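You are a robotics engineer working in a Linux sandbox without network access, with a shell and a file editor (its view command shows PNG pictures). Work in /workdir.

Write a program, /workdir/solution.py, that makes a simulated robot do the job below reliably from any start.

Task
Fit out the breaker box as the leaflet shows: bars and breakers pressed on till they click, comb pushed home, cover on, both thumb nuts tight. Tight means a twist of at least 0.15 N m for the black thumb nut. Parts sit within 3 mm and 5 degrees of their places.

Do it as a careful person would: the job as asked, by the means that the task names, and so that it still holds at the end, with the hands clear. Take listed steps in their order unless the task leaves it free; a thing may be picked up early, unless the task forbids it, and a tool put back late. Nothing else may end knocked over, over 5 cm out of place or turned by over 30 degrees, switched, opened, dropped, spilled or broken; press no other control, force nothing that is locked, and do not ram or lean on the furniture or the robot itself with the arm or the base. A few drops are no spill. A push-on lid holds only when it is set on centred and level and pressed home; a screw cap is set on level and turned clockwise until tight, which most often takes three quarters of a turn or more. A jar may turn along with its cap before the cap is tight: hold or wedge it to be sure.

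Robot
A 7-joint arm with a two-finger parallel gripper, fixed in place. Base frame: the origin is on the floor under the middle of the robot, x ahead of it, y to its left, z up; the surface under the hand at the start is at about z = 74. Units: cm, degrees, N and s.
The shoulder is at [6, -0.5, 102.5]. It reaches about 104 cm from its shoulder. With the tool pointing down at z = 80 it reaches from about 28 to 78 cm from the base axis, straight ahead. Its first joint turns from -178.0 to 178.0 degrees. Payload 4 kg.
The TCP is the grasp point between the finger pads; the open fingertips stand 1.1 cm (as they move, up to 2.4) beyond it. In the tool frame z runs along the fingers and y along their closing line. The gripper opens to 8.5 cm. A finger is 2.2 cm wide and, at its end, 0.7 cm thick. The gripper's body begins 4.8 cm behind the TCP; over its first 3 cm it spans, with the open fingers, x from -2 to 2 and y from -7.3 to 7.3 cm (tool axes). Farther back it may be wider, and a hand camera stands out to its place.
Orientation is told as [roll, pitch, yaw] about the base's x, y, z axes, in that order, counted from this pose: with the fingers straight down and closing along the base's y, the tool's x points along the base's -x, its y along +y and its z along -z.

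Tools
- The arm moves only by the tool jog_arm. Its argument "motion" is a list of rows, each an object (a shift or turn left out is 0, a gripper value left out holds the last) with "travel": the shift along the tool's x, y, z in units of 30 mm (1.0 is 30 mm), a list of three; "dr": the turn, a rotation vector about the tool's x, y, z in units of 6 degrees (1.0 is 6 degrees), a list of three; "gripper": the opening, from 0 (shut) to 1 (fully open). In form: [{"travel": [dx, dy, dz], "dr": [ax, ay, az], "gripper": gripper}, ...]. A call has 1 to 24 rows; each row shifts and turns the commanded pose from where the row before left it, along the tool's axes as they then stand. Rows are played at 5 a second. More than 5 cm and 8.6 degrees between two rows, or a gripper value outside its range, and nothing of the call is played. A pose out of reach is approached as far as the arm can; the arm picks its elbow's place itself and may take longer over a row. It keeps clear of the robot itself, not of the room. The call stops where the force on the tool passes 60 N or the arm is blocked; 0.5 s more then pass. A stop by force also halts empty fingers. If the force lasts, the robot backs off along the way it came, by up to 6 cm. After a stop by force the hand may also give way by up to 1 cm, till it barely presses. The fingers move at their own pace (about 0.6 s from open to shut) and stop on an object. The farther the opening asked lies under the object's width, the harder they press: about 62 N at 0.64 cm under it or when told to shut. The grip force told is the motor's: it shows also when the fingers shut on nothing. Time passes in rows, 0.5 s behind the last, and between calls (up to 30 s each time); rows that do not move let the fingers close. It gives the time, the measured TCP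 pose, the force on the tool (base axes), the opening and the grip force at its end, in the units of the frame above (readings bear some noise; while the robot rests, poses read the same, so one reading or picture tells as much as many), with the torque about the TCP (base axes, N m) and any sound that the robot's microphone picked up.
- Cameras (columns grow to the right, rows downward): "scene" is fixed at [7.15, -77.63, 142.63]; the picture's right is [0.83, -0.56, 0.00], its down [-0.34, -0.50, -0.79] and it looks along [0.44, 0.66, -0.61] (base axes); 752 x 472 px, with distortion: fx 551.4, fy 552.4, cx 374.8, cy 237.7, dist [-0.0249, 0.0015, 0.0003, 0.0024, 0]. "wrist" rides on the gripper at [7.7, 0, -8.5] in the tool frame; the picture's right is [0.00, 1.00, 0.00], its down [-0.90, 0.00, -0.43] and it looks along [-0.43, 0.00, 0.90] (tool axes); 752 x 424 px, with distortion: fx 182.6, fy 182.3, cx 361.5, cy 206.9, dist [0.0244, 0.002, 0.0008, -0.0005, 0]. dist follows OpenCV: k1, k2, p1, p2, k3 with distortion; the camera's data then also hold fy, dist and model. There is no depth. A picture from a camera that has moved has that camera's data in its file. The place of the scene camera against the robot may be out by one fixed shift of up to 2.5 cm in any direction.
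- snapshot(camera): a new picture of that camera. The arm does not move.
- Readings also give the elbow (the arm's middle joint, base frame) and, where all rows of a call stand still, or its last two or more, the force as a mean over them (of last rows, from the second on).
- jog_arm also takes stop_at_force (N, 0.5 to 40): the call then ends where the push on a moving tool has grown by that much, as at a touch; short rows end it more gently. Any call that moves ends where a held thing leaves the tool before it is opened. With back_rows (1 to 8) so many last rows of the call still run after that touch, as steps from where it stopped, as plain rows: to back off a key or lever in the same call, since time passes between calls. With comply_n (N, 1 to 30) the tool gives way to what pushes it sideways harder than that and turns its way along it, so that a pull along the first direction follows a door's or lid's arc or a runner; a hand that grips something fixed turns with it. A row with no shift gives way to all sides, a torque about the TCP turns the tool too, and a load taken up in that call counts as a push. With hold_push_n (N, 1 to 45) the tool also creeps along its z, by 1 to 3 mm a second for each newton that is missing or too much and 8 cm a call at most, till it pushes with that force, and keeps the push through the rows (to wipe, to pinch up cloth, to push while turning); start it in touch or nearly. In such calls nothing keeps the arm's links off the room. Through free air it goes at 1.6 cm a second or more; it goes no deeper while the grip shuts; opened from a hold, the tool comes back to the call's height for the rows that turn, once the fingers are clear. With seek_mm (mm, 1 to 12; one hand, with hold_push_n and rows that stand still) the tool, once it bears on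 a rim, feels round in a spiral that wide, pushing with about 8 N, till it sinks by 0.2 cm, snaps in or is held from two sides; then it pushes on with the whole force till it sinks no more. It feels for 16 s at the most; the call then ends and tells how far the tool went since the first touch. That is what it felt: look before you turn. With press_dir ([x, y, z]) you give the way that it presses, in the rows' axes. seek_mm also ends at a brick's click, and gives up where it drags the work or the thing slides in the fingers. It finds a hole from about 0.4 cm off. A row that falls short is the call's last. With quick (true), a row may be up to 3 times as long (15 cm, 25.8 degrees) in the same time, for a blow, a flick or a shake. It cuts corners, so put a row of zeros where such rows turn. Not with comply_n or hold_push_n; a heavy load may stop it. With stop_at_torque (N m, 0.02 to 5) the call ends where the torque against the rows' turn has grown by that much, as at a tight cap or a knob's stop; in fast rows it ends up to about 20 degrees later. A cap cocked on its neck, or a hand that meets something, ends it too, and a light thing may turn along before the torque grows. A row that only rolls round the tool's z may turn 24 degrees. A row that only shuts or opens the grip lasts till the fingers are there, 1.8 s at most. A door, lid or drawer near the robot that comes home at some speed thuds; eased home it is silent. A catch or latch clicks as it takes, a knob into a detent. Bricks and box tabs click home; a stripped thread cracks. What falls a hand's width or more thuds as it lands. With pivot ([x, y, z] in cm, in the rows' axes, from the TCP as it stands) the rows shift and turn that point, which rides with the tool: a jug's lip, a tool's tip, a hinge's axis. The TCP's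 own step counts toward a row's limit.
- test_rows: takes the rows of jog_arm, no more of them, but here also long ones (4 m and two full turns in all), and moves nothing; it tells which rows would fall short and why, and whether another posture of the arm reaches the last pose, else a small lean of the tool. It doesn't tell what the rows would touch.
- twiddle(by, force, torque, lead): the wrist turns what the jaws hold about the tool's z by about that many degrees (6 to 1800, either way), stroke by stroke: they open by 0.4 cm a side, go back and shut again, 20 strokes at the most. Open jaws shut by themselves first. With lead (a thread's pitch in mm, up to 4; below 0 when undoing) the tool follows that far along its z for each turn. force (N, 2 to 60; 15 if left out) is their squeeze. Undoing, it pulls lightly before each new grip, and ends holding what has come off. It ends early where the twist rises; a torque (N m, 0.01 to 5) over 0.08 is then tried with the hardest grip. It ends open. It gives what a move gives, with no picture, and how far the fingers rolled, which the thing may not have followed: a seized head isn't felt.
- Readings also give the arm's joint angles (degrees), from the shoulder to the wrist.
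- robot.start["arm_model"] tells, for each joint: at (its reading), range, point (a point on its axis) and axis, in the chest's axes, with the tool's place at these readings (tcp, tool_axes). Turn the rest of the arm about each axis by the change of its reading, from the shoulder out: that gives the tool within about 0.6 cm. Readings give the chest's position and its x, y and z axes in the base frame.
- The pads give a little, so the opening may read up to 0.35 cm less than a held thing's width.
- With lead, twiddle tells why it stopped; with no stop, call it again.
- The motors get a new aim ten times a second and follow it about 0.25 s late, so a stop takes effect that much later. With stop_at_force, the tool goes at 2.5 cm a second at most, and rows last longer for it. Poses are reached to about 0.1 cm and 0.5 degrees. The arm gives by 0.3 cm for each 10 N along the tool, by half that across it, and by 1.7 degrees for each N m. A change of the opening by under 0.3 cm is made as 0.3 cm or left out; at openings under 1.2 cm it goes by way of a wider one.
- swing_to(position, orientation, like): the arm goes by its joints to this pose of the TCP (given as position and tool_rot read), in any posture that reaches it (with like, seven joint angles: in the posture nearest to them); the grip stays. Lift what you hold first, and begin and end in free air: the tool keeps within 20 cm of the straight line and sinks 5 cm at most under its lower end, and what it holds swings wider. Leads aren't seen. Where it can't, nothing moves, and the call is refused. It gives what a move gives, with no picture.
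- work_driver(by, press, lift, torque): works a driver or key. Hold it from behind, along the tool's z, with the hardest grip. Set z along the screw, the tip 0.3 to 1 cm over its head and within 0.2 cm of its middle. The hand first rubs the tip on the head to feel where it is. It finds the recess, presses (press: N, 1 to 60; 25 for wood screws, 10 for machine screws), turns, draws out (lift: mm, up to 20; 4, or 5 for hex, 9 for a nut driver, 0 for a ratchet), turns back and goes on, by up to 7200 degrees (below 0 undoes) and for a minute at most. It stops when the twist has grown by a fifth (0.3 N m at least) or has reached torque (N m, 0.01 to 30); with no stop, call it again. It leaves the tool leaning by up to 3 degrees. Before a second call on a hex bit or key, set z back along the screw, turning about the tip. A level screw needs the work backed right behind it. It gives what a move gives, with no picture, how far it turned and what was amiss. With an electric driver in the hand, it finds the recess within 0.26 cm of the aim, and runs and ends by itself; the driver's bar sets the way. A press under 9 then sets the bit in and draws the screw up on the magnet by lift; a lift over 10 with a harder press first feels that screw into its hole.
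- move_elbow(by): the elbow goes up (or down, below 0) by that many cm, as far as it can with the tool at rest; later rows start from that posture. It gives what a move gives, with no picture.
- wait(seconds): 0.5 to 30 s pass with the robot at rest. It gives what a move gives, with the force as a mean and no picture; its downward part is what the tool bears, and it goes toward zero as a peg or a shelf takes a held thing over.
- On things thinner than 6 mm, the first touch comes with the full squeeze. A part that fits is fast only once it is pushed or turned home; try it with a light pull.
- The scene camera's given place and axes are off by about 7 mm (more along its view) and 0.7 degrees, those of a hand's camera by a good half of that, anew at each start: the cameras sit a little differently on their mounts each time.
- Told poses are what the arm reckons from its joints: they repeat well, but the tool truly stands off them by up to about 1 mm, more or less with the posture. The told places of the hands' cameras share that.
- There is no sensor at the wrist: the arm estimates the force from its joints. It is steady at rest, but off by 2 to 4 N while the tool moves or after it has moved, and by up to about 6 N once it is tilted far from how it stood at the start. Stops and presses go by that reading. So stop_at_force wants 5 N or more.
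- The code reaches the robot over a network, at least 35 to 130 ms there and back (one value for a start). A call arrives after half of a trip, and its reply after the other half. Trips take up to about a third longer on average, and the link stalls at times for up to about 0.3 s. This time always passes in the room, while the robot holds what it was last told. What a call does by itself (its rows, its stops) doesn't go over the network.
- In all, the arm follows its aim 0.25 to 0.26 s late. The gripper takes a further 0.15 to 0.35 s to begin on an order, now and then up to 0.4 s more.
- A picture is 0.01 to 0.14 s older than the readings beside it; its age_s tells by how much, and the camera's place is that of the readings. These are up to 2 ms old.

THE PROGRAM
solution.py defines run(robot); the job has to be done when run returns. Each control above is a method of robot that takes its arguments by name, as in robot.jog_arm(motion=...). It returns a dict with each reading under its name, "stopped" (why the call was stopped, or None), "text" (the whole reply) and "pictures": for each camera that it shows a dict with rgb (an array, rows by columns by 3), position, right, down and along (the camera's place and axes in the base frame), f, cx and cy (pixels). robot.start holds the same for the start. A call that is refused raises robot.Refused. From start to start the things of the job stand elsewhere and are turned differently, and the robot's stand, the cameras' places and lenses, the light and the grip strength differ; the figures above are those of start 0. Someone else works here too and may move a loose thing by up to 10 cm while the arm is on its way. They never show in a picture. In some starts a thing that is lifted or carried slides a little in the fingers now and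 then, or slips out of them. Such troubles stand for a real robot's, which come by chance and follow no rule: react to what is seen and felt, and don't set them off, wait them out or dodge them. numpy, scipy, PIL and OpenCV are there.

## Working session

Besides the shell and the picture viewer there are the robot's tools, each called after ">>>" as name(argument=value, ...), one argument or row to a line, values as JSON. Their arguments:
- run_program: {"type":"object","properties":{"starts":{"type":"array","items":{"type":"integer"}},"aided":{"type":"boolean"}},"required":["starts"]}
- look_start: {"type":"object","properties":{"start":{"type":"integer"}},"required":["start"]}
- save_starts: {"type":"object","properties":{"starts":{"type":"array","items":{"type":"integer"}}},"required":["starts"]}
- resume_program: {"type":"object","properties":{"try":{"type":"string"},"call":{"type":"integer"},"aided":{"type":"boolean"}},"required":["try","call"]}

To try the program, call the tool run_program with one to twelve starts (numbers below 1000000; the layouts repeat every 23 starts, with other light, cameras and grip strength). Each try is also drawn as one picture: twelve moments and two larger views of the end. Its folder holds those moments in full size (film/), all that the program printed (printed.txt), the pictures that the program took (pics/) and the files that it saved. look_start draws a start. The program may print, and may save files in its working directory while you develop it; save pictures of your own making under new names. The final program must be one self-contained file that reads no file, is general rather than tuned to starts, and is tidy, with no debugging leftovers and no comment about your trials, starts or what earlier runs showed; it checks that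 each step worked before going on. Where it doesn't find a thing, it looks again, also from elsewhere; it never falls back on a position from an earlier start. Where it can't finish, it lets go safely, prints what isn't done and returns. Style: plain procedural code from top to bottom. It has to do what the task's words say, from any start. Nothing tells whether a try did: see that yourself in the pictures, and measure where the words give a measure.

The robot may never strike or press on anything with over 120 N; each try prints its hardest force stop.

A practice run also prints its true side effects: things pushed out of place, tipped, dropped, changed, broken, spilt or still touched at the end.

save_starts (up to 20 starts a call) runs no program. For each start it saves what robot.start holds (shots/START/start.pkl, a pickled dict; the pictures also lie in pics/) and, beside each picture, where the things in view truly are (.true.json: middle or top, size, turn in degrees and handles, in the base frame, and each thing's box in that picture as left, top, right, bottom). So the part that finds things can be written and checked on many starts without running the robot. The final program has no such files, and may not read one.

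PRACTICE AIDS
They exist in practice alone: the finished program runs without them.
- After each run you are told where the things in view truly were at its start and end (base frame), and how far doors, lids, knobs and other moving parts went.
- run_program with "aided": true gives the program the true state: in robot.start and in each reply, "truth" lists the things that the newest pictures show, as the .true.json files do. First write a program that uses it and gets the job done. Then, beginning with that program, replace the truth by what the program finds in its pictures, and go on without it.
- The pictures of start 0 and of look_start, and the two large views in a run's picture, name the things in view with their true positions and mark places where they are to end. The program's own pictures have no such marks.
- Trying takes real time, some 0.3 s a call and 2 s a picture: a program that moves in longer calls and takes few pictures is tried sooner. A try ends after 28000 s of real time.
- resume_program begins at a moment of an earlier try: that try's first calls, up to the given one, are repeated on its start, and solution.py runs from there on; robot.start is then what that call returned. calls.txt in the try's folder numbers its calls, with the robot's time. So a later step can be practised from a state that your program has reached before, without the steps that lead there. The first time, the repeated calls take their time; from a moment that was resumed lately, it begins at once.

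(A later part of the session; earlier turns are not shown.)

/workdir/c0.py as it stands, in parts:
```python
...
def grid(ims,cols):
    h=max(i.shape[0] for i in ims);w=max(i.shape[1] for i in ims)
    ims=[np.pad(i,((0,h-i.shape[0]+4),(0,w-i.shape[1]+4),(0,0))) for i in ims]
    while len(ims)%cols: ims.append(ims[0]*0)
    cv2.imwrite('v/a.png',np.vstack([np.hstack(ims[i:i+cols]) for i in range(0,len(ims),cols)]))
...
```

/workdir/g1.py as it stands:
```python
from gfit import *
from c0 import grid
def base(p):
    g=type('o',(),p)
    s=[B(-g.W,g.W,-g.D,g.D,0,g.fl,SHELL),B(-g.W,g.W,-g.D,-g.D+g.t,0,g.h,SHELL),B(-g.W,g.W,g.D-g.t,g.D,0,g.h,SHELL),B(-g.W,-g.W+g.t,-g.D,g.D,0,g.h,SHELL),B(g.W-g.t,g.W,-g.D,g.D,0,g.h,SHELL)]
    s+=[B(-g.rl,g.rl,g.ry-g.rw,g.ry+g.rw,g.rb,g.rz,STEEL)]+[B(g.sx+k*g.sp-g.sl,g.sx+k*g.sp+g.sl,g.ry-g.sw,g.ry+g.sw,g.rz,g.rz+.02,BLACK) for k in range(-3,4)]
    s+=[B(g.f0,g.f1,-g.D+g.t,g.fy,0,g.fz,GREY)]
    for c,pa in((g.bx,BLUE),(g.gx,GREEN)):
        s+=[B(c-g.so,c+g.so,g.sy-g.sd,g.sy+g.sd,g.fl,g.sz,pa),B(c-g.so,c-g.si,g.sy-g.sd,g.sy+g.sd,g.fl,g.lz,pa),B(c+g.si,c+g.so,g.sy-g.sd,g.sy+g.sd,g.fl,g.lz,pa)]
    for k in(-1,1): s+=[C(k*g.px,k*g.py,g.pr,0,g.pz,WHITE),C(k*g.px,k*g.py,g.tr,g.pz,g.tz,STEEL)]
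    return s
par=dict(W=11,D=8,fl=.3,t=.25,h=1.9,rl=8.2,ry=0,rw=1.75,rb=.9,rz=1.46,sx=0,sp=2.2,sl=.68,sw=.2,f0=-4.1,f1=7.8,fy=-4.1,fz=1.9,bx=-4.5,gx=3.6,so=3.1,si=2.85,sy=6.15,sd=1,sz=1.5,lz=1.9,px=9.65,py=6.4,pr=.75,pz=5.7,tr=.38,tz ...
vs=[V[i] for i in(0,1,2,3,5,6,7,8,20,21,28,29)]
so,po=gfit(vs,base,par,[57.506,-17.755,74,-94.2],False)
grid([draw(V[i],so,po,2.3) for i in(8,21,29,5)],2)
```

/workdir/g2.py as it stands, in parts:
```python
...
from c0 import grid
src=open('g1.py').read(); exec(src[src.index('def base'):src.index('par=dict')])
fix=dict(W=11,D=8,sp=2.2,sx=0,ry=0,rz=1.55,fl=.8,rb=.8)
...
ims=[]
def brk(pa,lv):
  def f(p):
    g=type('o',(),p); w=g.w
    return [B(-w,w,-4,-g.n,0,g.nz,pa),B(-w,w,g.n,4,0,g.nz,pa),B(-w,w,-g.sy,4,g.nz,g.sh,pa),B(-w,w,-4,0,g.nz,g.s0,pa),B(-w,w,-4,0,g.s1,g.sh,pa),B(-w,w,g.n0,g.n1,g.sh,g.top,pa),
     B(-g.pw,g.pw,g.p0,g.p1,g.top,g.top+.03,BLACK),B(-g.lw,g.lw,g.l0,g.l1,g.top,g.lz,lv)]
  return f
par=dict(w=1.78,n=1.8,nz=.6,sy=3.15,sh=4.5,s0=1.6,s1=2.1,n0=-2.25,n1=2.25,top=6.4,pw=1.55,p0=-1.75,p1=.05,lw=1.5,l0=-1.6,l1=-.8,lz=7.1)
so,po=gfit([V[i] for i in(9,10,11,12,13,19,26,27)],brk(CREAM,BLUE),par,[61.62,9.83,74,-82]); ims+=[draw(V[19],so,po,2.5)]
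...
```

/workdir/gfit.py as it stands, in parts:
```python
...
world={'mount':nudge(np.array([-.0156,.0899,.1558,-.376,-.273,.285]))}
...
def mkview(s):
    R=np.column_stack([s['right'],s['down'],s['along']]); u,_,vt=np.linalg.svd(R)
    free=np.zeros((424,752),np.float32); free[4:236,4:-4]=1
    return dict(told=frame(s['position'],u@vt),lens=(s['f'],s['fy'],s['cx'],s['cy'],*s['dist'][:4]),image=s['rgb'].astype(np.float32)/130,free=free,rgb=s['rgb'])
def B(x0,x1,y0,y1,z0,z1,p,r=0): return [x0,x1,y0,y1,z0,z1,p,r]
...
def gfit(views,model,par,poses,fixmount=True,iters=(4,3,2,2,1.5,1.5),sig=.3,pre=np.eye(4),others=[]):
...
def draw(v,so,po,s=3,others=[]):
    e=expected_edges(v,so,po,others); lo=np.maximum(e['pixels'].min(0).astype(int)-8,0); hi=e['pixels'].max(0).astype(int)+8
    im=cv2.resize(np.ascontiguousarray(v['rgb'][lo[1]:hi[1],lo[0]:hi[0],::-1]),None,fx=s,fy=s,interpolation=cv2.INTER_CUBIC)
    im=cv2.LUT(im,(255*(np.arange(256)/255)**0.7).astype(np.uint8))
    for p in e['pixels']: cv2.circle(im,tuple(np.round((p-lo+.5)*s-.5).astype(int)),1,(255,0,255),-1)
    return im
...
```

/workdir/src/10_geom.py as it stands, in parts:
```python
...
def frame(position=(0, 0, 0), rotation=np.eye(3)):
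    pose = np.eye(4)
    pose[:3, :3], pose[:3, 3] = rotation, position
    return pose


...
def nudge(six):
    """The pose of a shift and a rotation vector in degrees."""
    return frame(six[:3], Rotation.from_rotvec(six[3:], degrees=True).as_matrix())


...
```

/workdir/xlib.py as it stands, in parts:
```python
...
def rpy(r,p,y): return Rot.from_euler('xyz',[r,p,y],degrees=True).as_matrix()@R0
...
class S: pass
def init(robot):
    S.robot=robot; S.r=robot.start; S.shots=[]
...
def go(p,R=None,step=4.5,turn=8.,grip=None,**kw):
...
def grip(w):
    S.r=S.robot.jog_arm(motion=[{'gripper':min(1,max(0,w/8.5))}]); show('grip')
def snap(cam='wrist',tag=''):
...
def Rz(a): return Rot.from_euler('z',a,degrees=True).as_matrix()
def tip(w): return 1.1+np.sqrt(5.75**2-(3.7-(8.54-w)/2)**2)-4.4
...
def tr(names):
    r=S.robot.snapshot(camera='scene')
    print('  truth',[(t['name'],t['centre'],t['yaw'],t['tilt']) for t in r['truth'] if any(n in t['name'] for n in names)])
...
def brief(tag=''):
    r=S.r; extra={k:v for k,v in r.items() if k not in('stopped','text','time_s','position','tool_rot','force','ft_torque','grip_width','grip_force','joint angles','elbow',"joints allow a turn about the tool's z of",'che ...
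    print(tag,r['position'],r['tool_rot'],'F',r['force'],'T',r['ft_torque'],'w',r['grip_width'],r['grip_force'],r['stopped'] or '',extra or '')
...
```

View /workdir/v/a.png

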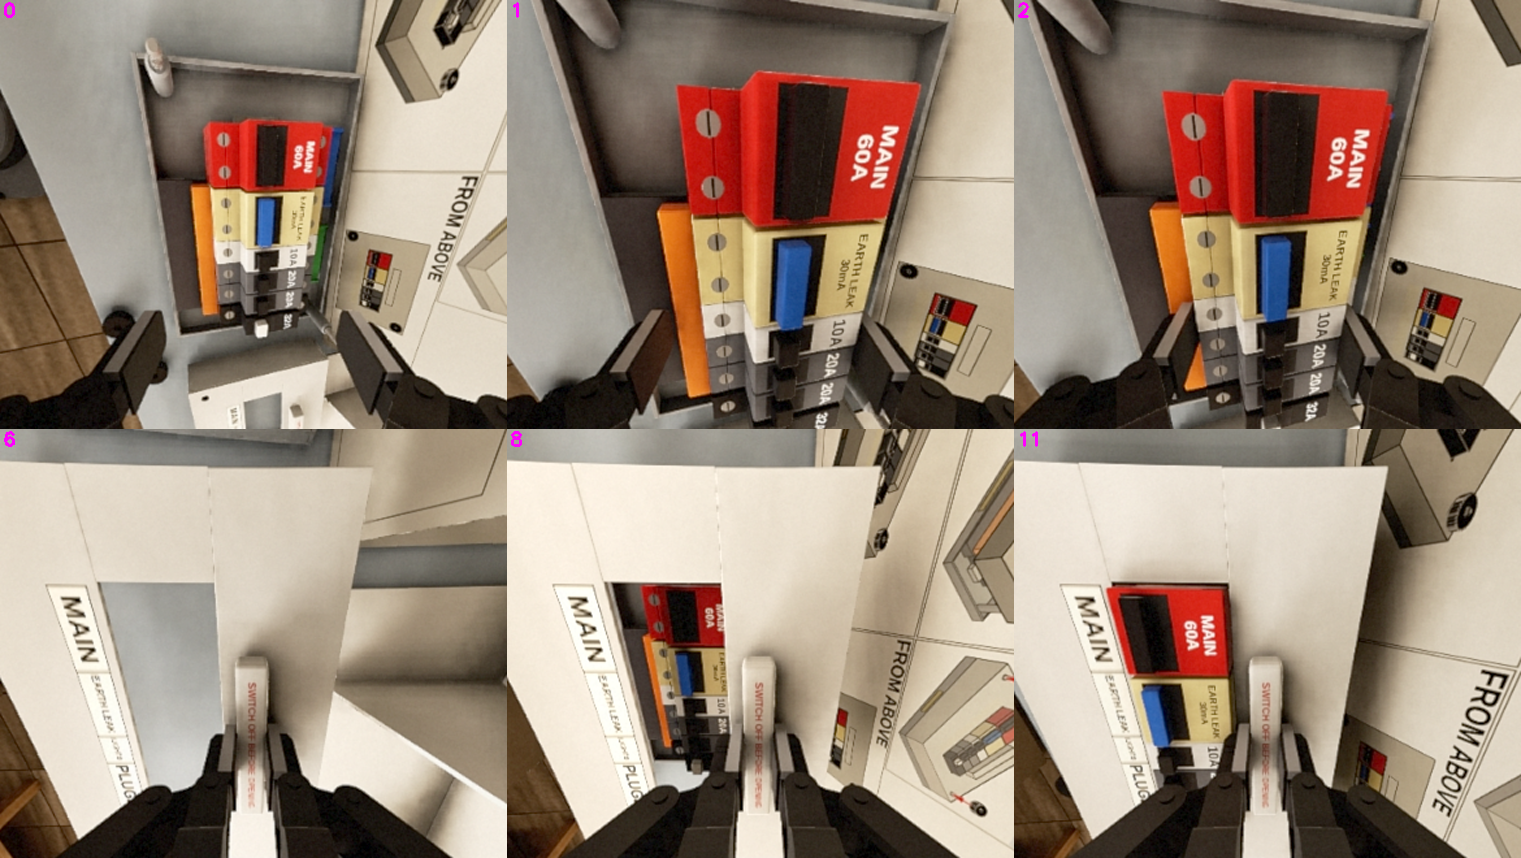

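```bash
cd /workdir; export OMP_NUM_THREADS=1 OPENBLAS_NUM_THREADS=1; cat > g3.py <<'E'
from gfit import *
from c0 import grid
import xlib
world['mount']=nudge(np.array([-.087,.127,.144,-.30,.03,.15]))
S8=pickle.load(open('runs/008_start0/shots.pkl','rb'));S9=pickle.load(open('runs/009_start0/shots.pkl','rb'))
ss=[S8[-1]]+S9[:4]; V=[mkview(s) for s in ss]
src=open('g2.py').read(); exec(src[src.index('def brk'):src.index('par=dict(w=1.78')])
src=open('g1.py').read(); exec(src[src.index('def base'):src.index('par=dict')])
bp=dict(w=1.78,n=1.8,nz=.6,sy=3.1,sh=4.5,s0=1.6,s1=2.05,n0=-2.25,n1=2.25,top=6.4,pw=1.58,p0=-1.7,p1=.1,lw=1.42,l0=-1.5,l1=-.7,lz=7.1)
fix=dict(W=11,D=8,sp=2.2,sx=0,ry=0,rz=1.5,fl=.8,rb=.8,t=.3,rl=8.2,rw=1.75,sl=.7,sw=.23,f0=-3.96,f1=7.6,fy=-4.13,bx=-4.5,gx=3.5,so=3.1,si=2.85,sy=6.3,sd=1.05,sz=1.3,lz=1.6,px=9.7,py=6.4,pr=.6,tr=.33)
def full(p):
    s=base({**fix,**p})
    for k,x,pa,lv in(('xr',-5.4,RED,BLACK),('xy',-1.8,CREAM,BLUE),('xw',.9,WHITE,BLACK),('xg',2.7,GREY,BLACK),('xh',4.5,GREY,BLACK),('xb',6.3,BLACK,WHITE)):
        q=dict(bp)
        if x>0:q.update(w=.88,pw=.68,lw=.55)
        b=np.array(brk(pa,lv)(q)); b[:,0:2]+=p[k]; b[:,2:4]+=p['by']; b[:,4:6]+=p['bz']; s+=b.tolist()
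    return s+[B(p['cx']-5.5,p['cx']+5.5,p['cy']-.6,p['cy']+.6,p['fz'],p['cz'],ORANGE)]
par=dict(h=2,fz=2.1,pz=5.5,tz=7.55,xr=-5.4,xy=-1.8,xw=.9,xg=2.7,xh=4.5,xb=6.3,by=0,bz=.8,cx=1.8,cy=-4.7,cz=3.7)
so,po=gfit(V,full,par,[58.9,-17.9,74,-93]); ims=[draw(V[0],so,po,3),draw(V[4],so,po,3)]
# fingers
for s in (S9[1],S9[2],S9[6],pickle.load(open('runs/006_start0/shots.pkl','rb'))[3]):
    v=mkview(s); v['free'][:]=1; w=s['r_grip_width']
    T=frame(s['r_position'],xlib.rpy(*s['r_tool_rot'])); t=xlib.tip(w)
    f=np.array([B(-1.1,1.1,k*(w/2+.35)-.35,k*(w/2+.35)+.35,t-3.75,t,BLACK) for k in(-1,1)]); ims.append(draw(v,f,T,3.5))
grid([ims[0],ims[1]]+ims[2:],2)
E
python3 g3.py
```

```text
h=1.955? fz=2.026? pz=5.419? tz=7.271? xr=-5.510 xy=-1.791 xw=0.828 xg=2.612 xh=4.413 xb=6.472 by=0.049 bz=0.838? cx=1.888 cy=-4.659 cz=3.957?
pose [ 58.856 -17.867  74.018 -93.414] rms 0.35
```

View /workdir/v/a.png

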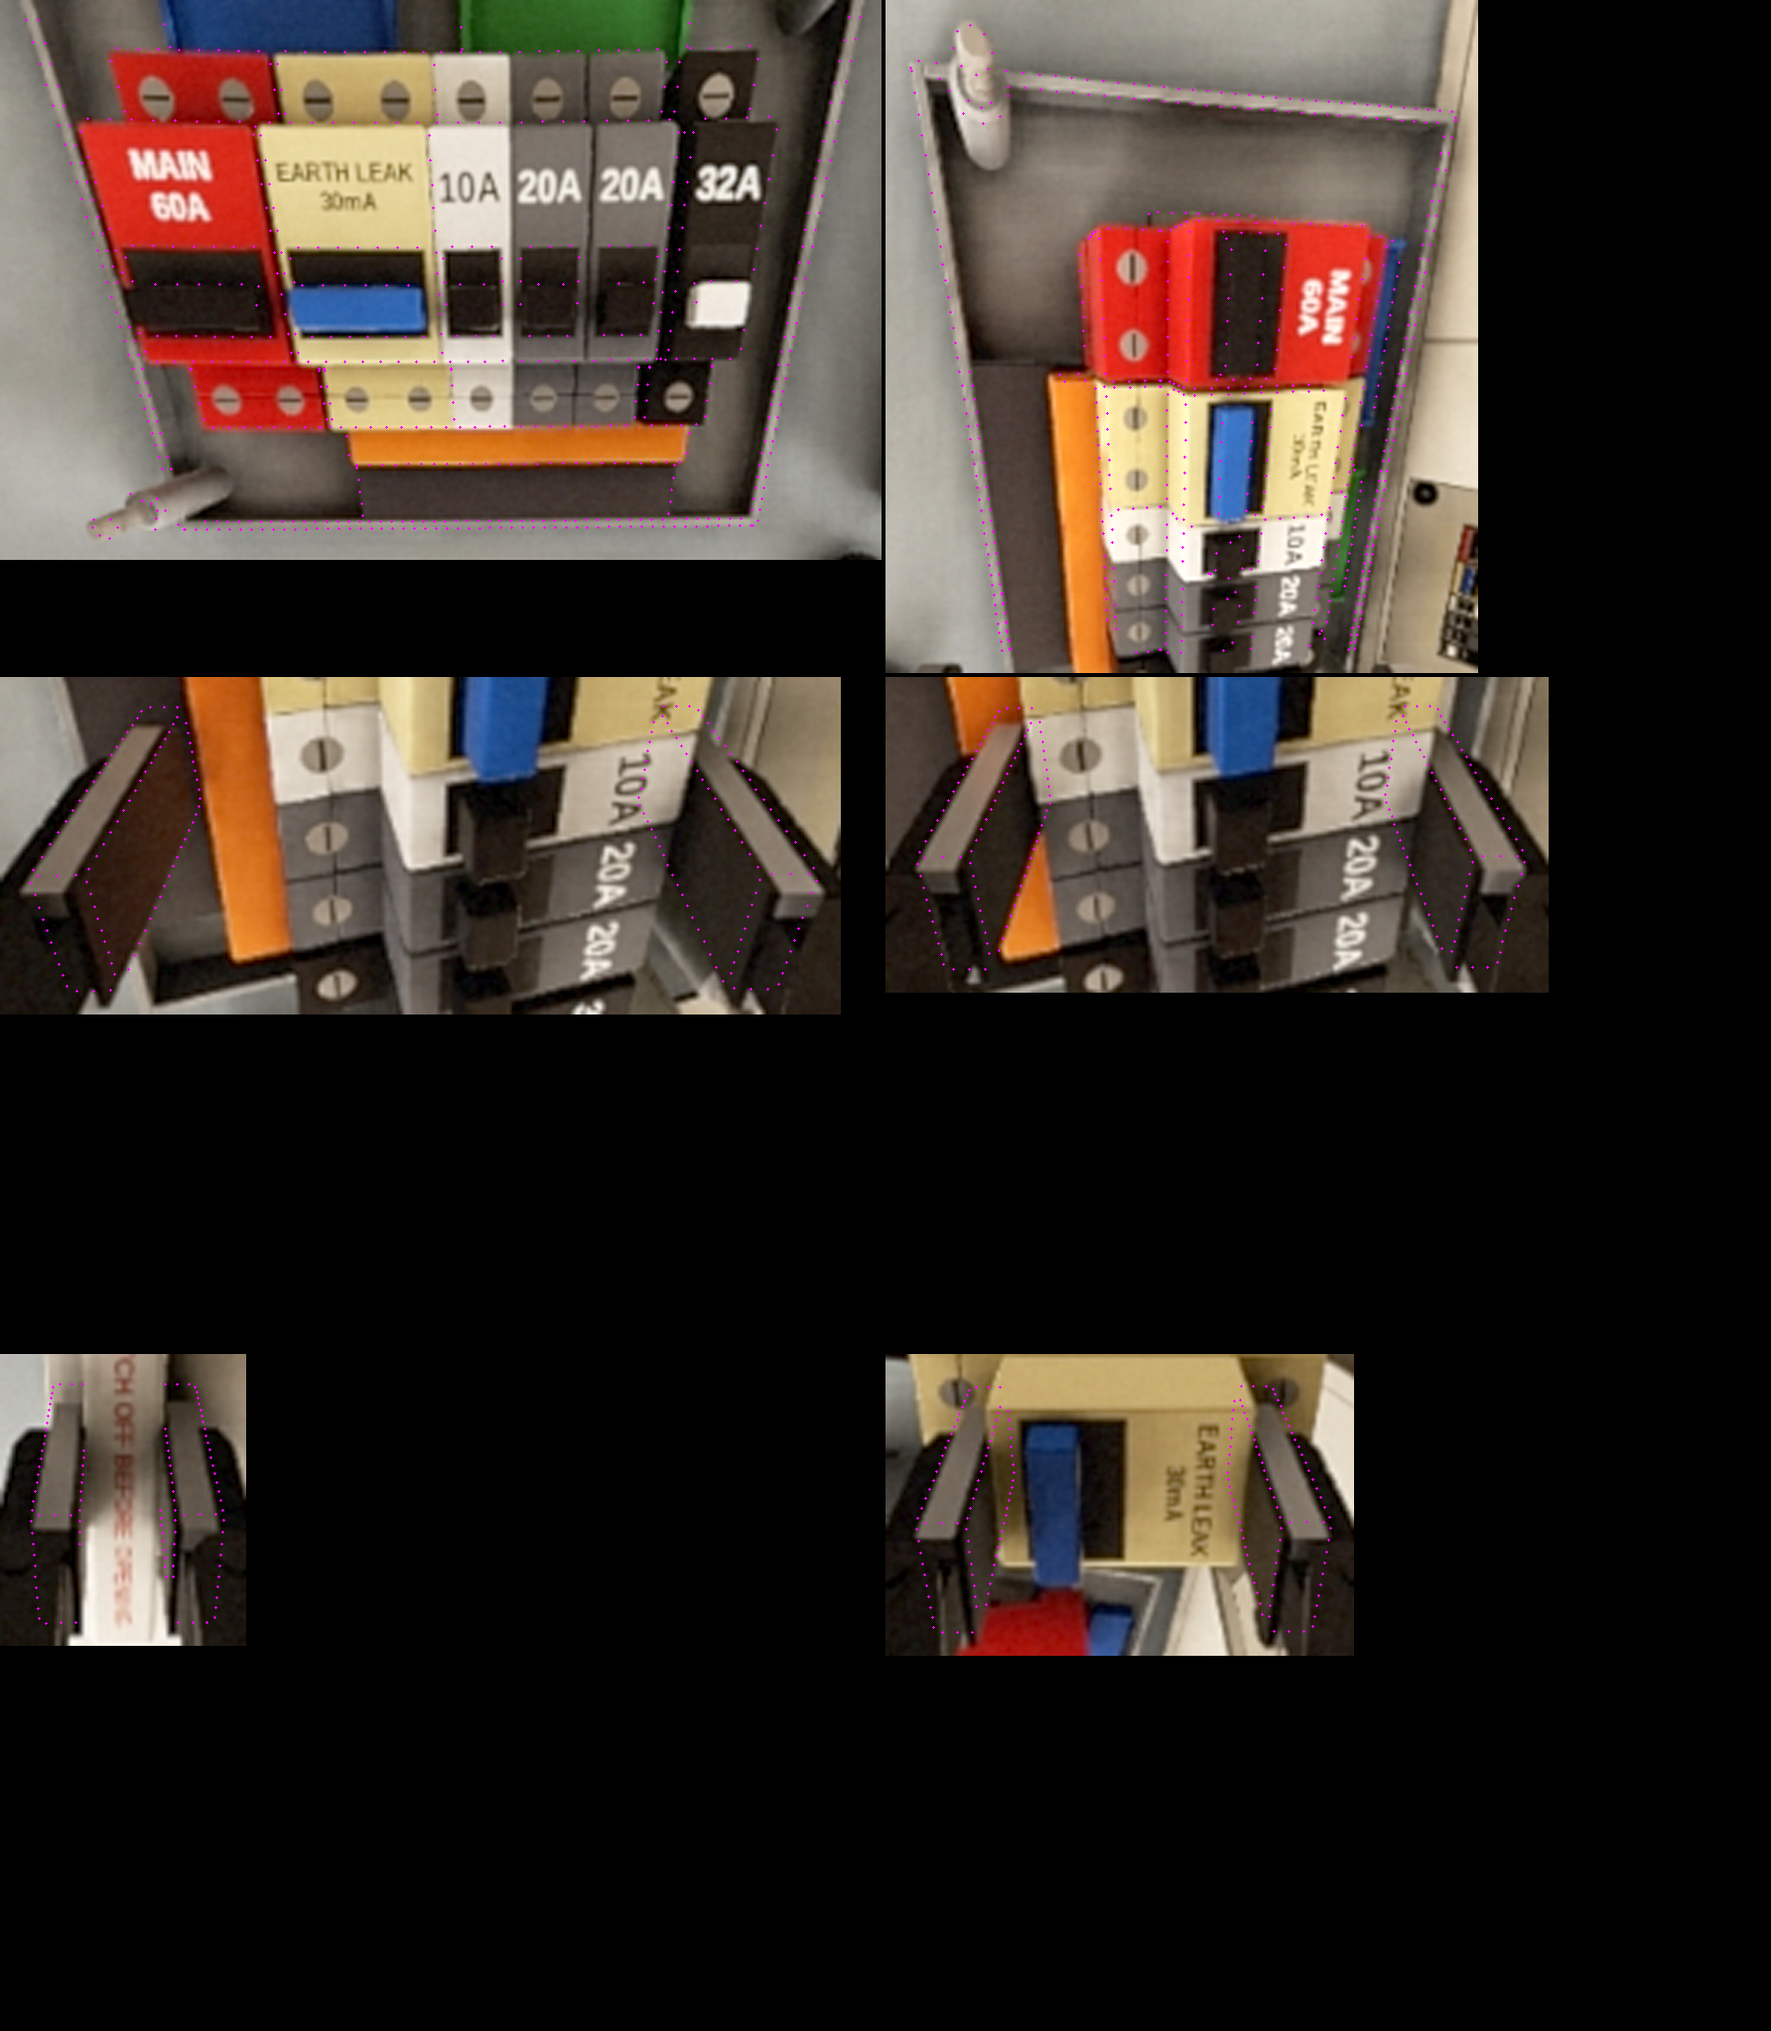

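```bash
cd /workdir; cat > body.py <<'E'
def run(robot):
    init(robot)
    go([52,0,90],rpy(0,0,220))
    for w in(0,1.4,4.5,8.5):
        grip(w); go([52,2,74+tip(w)+.6]); go([52,2,74+tip(w)-1],step=.15,stop_at_force=6); brief(f'touch {w} {tip(w):.2f}'); go([52,2,80])
    B=np.array([58.95,-17.87,74]);RB=Rz(-93.3)
    ph=17; Rx=Rot.from_euler('x',ph,degrees=True).as_matrix(); c=Rx[:,1]; a=-Rx[:,2]
    s1=c@[0,2.25,7.2]; M=(s1-4.25)*c+(a@[0,-5.3,3.05])*a; print('span',s1-c@[0,-5.3,3.05],M+4.25*c)
    R=RB@Rx@rpy(0,0,0); t=M-.75*a+[1.8,0,0]; W=lambda v:B+RB@v
    go([52,2,92]); go([55,-19,95],rpy(0,0,220),grip=1); go(W(t-8*a),R)
    go(W(t-1.2*a+.4*c),R); brief('a'); go(W(t-1.2*a-.05*c),R); brief('b'); go(W(t-.05*c),R); brief('c'); snap(tag='in')
    for w in(8.1,7.8,7.4,0):
        grip(w); brief('w')
        if 'heard' in S.r: break
    snap(tag='shut'); grip(8.5); go(W(t-8*a),R); snap(tag='after'); tr(['comb','base'])
E
cat xlib.py body.py > solution.py
```

```text
(no output)
```

>>> resume_program(
  try="008_start0",
  call=363,
  aided=true,
)

```text
start 0: the program ran to its end; ended at 398 s after 32 calls; force stops 0; side effects: none; picture: runs/010_start0/film.png
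truly, at the start (base frame, cm): breaker box base middle [57.6, -17.8, 77.8], turned -94.0 degrees; orange comb busbar middle [49.7, 29.7, 74.8], turned -12.0 degrees; breaker box cover middle [58.5, -45.0, 76.7], turned -90.0 degrees; red main switch middle [62.0, 2.4, 77.5], turned -86.0 degrees; earth leakage unit middle [61.7, 9.8, 77.5], turned -82.0 degrees; white breaker middle [49.8, 12.1, 77.5], turned -96.0 degrees; grey breaker middle [54.5, -3.2, 77.5], turned -84.0 degrees; grey breaker middle [51.7, 22.1, 77.5], turned -92.0 degrees; black breaker middle [50.9, 5.8, 77.5], turned -90.0 degrees; blue neutral bar middle [62.5, 33.3, 74.7], turned 179.0 degrees; green earth bar middle [60.8, 22.9, 74.7], turned -112.0 degrees; black thumb nut middle [45.4, -26.1, 74.7], turned 73.0 degrees; black thumb nut middle [47.2, -33.2, 74.7], turned 113.0 degrees; leaflet middle [77.6, 31.0, 87.3], turned 90.0 degrees
truly, at the end (base frame, cm): breaker box base middle [59.0, -17.9, 77.8], turned -93.0 degrees; orange comb busbar middle [54.4, -19.5, 76.8], turned -93.0 degrees; breaker box cover middle [58.5, -45.0, 76.7], turned -90.0 degrees; red main switch middle [59.3, -12.3, 78.3], turned -94.0 degrees; earth leakage unit middle [59.1, -16.0, 78.3], turned -93.0 degrees; white breaker middle [58.9, -18.7, 78.3], turned -93.0 degrees; grey breaker middle [58.8, -20.5, 78.3], turned -93.0 degrees; grey breaker middle [58.7, -22.3, 78.3], turned -93.0 degrees; black breaker middle [58.6, -24.4, 78.3], turned -94.0 degrees; blue neutral bar middle [62.5, 33.3, 74.7], turned 179.0 degrees; green earth bar middle [60.8, 22.9, 74.7], turned -112.0 degrees; black thumb nut middle [45.4, -26.1, 74.7], turned 73.0 degrees; black thumb nut middle [47.2, -33.2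, 74.7], turned 113.0 degrees; leaflet middle [77.4, -14.0, 87.3], turned -90.0 degrees
uch as was asked; the commanded pose now lies on the row's line, as far along as the tool got {'stopped in row 7': "the force on the tool changed by as much as was asked; the commanded pose now lies on the row's line, as far along as the tool got"}
grip t 371.2 p [51.97, 2.04, 79.97] r [0.2, -0.1, -140.0] F [-1.0, 1.0, -0.9] g 8.47 0.1 q [9.1, 38.6, 9.9, 102.8, -9.4, 39.3, 45.9] stop None [] {}
go t 374.3 p [51.98, 1.99, 75.07] r [0.0, 0.0, -140.0] F [-1.0, -0.3, 1.2] g 8.47 0.2 q [7.6, 44.2, 8.0, 103.9, -10.4, 32.6, 47.0] stop stopped in row 9: the force on the tool changed by as much as was asked; the commanded pose now lies on the row's line, as far along as the tool got [] {}
touch 8.5 1.12 [51.98, 1.99, 75.07] [0.0, 0.0, -140.0] F [-1.0, -0.3, 1.2] T [-0.16, -0.11, 0.02] w 8.47 0.2 stopped in row 9: the force on the tool changed by as much as was asked; the commanded pose now lies on the row's line, as far along as the tool got {'stopped in row 9': "the force on the tool changed by as much as was asked; the commanded pose now lies on the row's line, as far along as the tool got"}
span 8.433443482120275 [0.         2.76494211 5.51570025]
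a [57.36, -19.66, 80.24] [16.7, 0.0, -93.1] F [0.1, 0.9, 1.5] T [-0.15, -0.02, 0.08] w 8.47 0.1  
b [56.99, -19.55, 80.05] [17.2, -0.3, -93.2] F [1.5, -0.7, 0.7] T [-0.03, -0.04, 0.1] w 8.47 0.7  
c [57.28, -19.52, 79.09] [17.2, 0.3, -93.6] F [1.8, 1.0, 3.3] T [-0.2, -0.15, 0.2] w 8.5 2.4  
grip t 383.9 p [57.32, -19.57, 79.13] r [16.8, -0.1, -93.5] F [1.7, 0.7, 3.8] g 8.4 12.7 q [-27.6, 41.6, -5.1, 102.2, -6.9, 20.6, 117.0] stop None [] {}
w [57.32, -19.57, 79.13] [16.8, -0.1, -93.5] F [1.7, 0.7, 3.8] T [-0.08, -0.07, 0.22] w 8.4 12.7  
grip t 389.4 p [57.31, -19.57, 79.25] r [15.8, 0.1, -93.4] F [-0.2, 1.1, 7.8] g 8.33 25.8 q [-27.2, 41.7, -4.6, 101.0, -6.7, 22.7, 116.6] stop None [] {}
w [57.31, -19.57, 79.25] [15.8, 0.1, -93.4] F [-0.2, 1.1, 7.8] T [-0.12, 0.0, 0.28] w 8.33 25.8  
grip t 395.0 p [57.29, -19.55, 79.35] r [15.2, -0.2, -93.4] F [-0.3, -0.2, 10.8] g 8.29 56.2 q [-26.3, 41.6, -3.7, 100.5, -6.5, 23.7, 116.1] stop None [] {}
w [57.29, -19.55, 79.35] [15.2, -0.2, -93.4] F [-0.3, -0.2, 10.8] T [0.26, 0.32, -0.03] w 8.29 56.2  {'heard': 'pop'}
grip t 396.8 p [57.28, -19.59, 79.47] r [13.7, -0.3, -93.4] F [-0.9, 0.0, 0.2] g 8.5 0.6 q [-25.3, 41.8, -2.7, 98.9, -5.9, 26.4, 115.2] stop None [] {}
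  truth [('breaker box base', [59.0, -17.9, 77.8], -93.0, 0), ('orange comb busbar', [54.4, -19.5, 76.8], -93.0, 0)]
```

```bash
cd /workdir; d=$(ls -d runs/* | tail -1); echo $d; grep -v '^grip\|^go' $d/printed.txt | cut -c1-150 | head -40
```

```text
runs/010_start0
touch 0 2.42 [52.0, 2.04, 76.35] [0.0, -0.3, -140.1] F [-2.1, 0.6, 2.8] T [-0.13, -0.31, 0.08] w 0.0 41.6 stopped in row 7: the force on the tool chan
touch 1.4 2.45 [51.97, 1.97, 76.39] [0.0, -0.2, -140.1] F [-0.6, 0.6, 1.6] T [-0.16, -0.12, 0.11] w 1.4 0.1 stopped in row 8: the force on the tool ch
touch 4.5 2.20 [52.01, 1.96, 76.14] [0.1, -0.2, -140.1] F [0.0, -0.8, 1.8] T [-0.01, -0.06, 0.14] w 4.48 0.1 stopped in row 7: the force on the tool c
touch 8.5 1.12 [51.98, 1.99, 75.07] [0.0, 0.0, -140.0] F [-1.0, -0.3, 1.2] T [-0.16, -0.11, 0.02] w 8.47 0.2 stopped in row 9: the force on the tool c
span 8.433443482120275 [0.         2.76494211 5.51570025]
a [57.36, -19.66, 80.24] [16.7, 0.0, -93.1] F [0.1, 0.9, 1.5] T [-0.15, -0.02, 0.08] w 8.47 0.1  
b [56.99, -19.55, 80.05] [17.2, -0.3, -93.2] F [1.5, -0.7, 0.7] T [-0.03, -0.04, 0.1] w 8.47 0.7  
c [57.28, -19.52, 79.09] [17.2, 0.3, -93.6] F [1.8, 1.0, 3.3] T [-0.2, -0.15, 0.2] w 8.5 2.4  
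w [57.32, -19.57, 79.13] [16.8, -0.1, -93.5] F [1.7, 0.7, 3.8] T [-0.08, -0.07, 0.22] w 8.4 12.7  
w [57.31, -19.57, 79.25] [15.8, 0.1, -93.4] F [-0.2, 1.1, 7.8] T [-0.12, 0.0, 0.28] w 8.33 25.8  
w [57.29, -19.55, 79.35] [15.2, -0.2, -93.4] F [-0.3, -0.2, 10.8] T [0.26, 0.32, -0.03] w 8.29 56.2  {'heard': 'pop'}
  truth [('breaker box base', [59.0, -17.9, 77.8], -93.0, 0), ('orange comb busbar', [54.4, -19.5, 76.8], -93.0, 0)]
```

```bash
cd /workdir; ls; cat xlib.py; cat body.py
```

```text
body.py
c0.py
c1.py
c2.py
crop.py
g1.py
g2.py
g3.py
gfit.py
mont.py
pics
runs
shots
solution.py
src
start0
tab.py
v
vis0.py
xlib.py
import numpy as np, cv2, pickle, time
from scipy.spatial.transform import Rotation as Rot
R0=np.diag([-1.,1.,-1.])
def rpy(r,p,y): return Rot.from_euler('xyz',[r,p,y],degrees=True).as_matrix()@R0
def to_rpy(R): return Rot.from_matrix(R@R0).as_euler('xyz',degrees=True)
class S: pass
def init(robot):
    S.robot=robot; S.r=robot.start; S.shots=[]
def pose(r=None):
    r=r or S.r
    return np.array(r['position'],float),rpy(*r['tool_rot'])
def rows_to(p0,Ra,p1,Rb,step=4.5,turn=8.,grip=None):
    rv=Rot.from_matrix(Ra.T@Rb).as_rotvec()
    n=max(1,int(np.ceil(max(np.linalg.norm(p1-p0)/step,np.degrees(np.linalg.norm(rv))/turn))))
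    rows=[];R=Ra
    for i in range(n):
        row={'travel':(R.T@(p1-p0)/n/3).tolist(),'dr':(np.degrees(rv)/n/6).tolist()}
        if grip is not None: row['gripper']=grip
        rows.append(row);R=R@Rot.from_rotvec(rv/n).as_matrix()
    return rows
def show(tag=''):
    r=S.r
    print(tag,'t',r['time_s'],'p',r['position'],'r',r['tool_rot'],'F',r['force'],'g',r['grip_width'],r['grip_force'],'q',r['joint angles'],'stop',r['stopped'],list(r.get('pictures',{}).keys()),{k:v for k,v in r.items() if 'sound' in k})
def go(p,R=None,step=4.5,turn=8.,grip=None,**kw):
    p0,Ra=pose()
    if R is None: R=Ra
    rows=rows_to(p0,Ra,np.array(p,float),R,step,turn,grip)
    for i in range(0,len(rows),24):
        S.r=S.robot.jog_arm(motion=rows[i:i+24],**kw)
        if S.r['stopped']: break
    if S.r['stopped']: show('go')
    return S.r
def swing(p,R,like=None):
    kw={} if like is None else {'like':like}
    S.r=S.robot.swing_to(position=[float(a) for a in p],orientation=[float(a) for a in to_rpy(R)],**kw); show('swing')
def grip(w):
    S.r=S.robot.jog_arm(motion=[{'gripper':min(1,max(0,w/8.5))}]); show('grip')
def snap(cam='wrist',tag=''):
    r=S.robot.snapshot(camera=cam)
    d=dict(r['pictures'][cam]); d['tag']=tag; d['cam']=cam
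    for k in('position','tool_rot','grip_width','joint angles'):
        d['r_'+k]=r.get(k,S.r.get(k))
    d['truth']=r.get('truth')
    S.shots.append(d)
    pickle.dump(S.shots,open('shots.pkl','wb'))
    return d
def truth(name,r=None):
    return [t for t in (r or S.robot.start)['truth'] if name in t['name']]
def Rz(a): return Rot.from_euler('z',a,degrees=True).as_matrix()
def tip(w): return 1.1+np.sqrt(5.75**2-(3.7-(8.54-w)/2)**2)-4.4
def txt():
    print('   ',' | '.join(l for l in S.r['text'].split('\n') if l.split(':')[0] not in('chest position','chest axes','elbow','joint angles',"joints allow a turn about the tool's z of",'truth'))[:700])
def tr(names):
    r=S.robot.snapshot(camera='scene')
    print('  truth',[(t['name'],t['centre'],t['yaw'],t['tilt']) for t in r['truth'] if any(n in t['name'] for n in names)])
def exact(p,R,n=2):
    go(p,R)
    for i in range(n):
        q,Q=pose(); e=np.array(p)-q; a=np.degrees(Rot.from_matrix(R@Q.T).as_rotvec()); print('  err',e.round(2),a.round(2))
        go(p,R)
    q,Q=pose(); e=np.array(p)-q; a=np.degrees(Rot.from_matrix(R@Q.T).as_rotvec()); print('  err',e.round(2),a.round(2))
def brief(tag=''):
    r=S.r; extra={k:v for k,v in r.items() if k not in('stopped','text','time_s','position','tool_rot','force','ft_torque','grip_width','grip_force','joint angles','elbow',"joints allow a turn about the tool's z of",'chest position','chest axes','truth','pictures','mean force')}
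    print(tag,r['position'],r['tool_rot'],'F',r['force'],'T',r['ft_torque'],'w',r['grip_width'],r['grip_force'],r['stopped'] or '',extra or '')
def fine(p,R,gain=.7,n=4,say=False):
    go(p,R)
    for i in range(n):
        q,Q=pose(); e=np.array(p)-q; a=np.degrees(Rot.from_matrix(Q.T@R).as_rotvec())
        if say: print('   e',e.round(2),a.round(2))
        if np.linalg.norm(e)<.03 and np.linalg.norm(a)<.2: break
        S.r=S.robot.jog_arm(motion=[{'travel':(Q.T@e*gain/3).tolist(),'dr':(a*gain/6).tolist()}])
def find(name,near):
    r=S.robot.snapshot(camera='wrist'); c=[t for t in r['truth'] if name in t['name']]
    t=min(c,key=lambda t:np.hypot(t['centre'][0]-near[0],t['centre'][1]-near[1])); print('  see',name,t['centre'],t['yaw'],t['tilt'])
    return np.array([t['centre'][0]-.1,t['centre'][1]+.0,74]),t['yaw']
def run(robot):
    init(robot)
    go([52,0,90],rpy(0,0,220))
    for w in(0,1.4,4.5,8.5):
        grip(w); go([52,2,74+tip(w)+.6]); go([52,2,74+tip(w)-1],step=.15,stop_at_force=6); brief(f'touch {w} {tip(w):.2f}'); go([52,2,80])
    B=np.array([58.95,-17.87,74]);RB=Rz(-93.3)
    ph=17; Rx=Rot.from_euler('x',ph,degrees=True).as_matrix(); c=Rx[:,1]; a=-Rx[:,2]
    s1=c@[0,2.25,7.2]; M=(s1-4.25)*c+(a@[0,-5.3,3.05])*a; print('span',s1-c@[0,-5.3,3.05],M+4.25*c)
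    R=RB@Rx@rpy(0,0,0); t=M-.75*a+[1.8,0,0]; W=lambda v:B+RB@v
    go([52,2,92]); go([55,-19,95],rpy(0,0,220),grip=1); go(W(t-8*a),R)
    go(W(t-1.2*a+.4*c),R); brief('a'); go(W(t-1.2*a-.05*c),R); brief('b'); go(W(t-.05*c),R); brief('c'); snap(tag='in')
    for w in(8.1,7.8,7.4,0):
        grip(w); brief('w')
        if 'heard' in S.r: break
    snap(tag='shut'); grip(8.5); go(W(t-8*a),R); snap(tag='after'); tr(['comb','base'])
```

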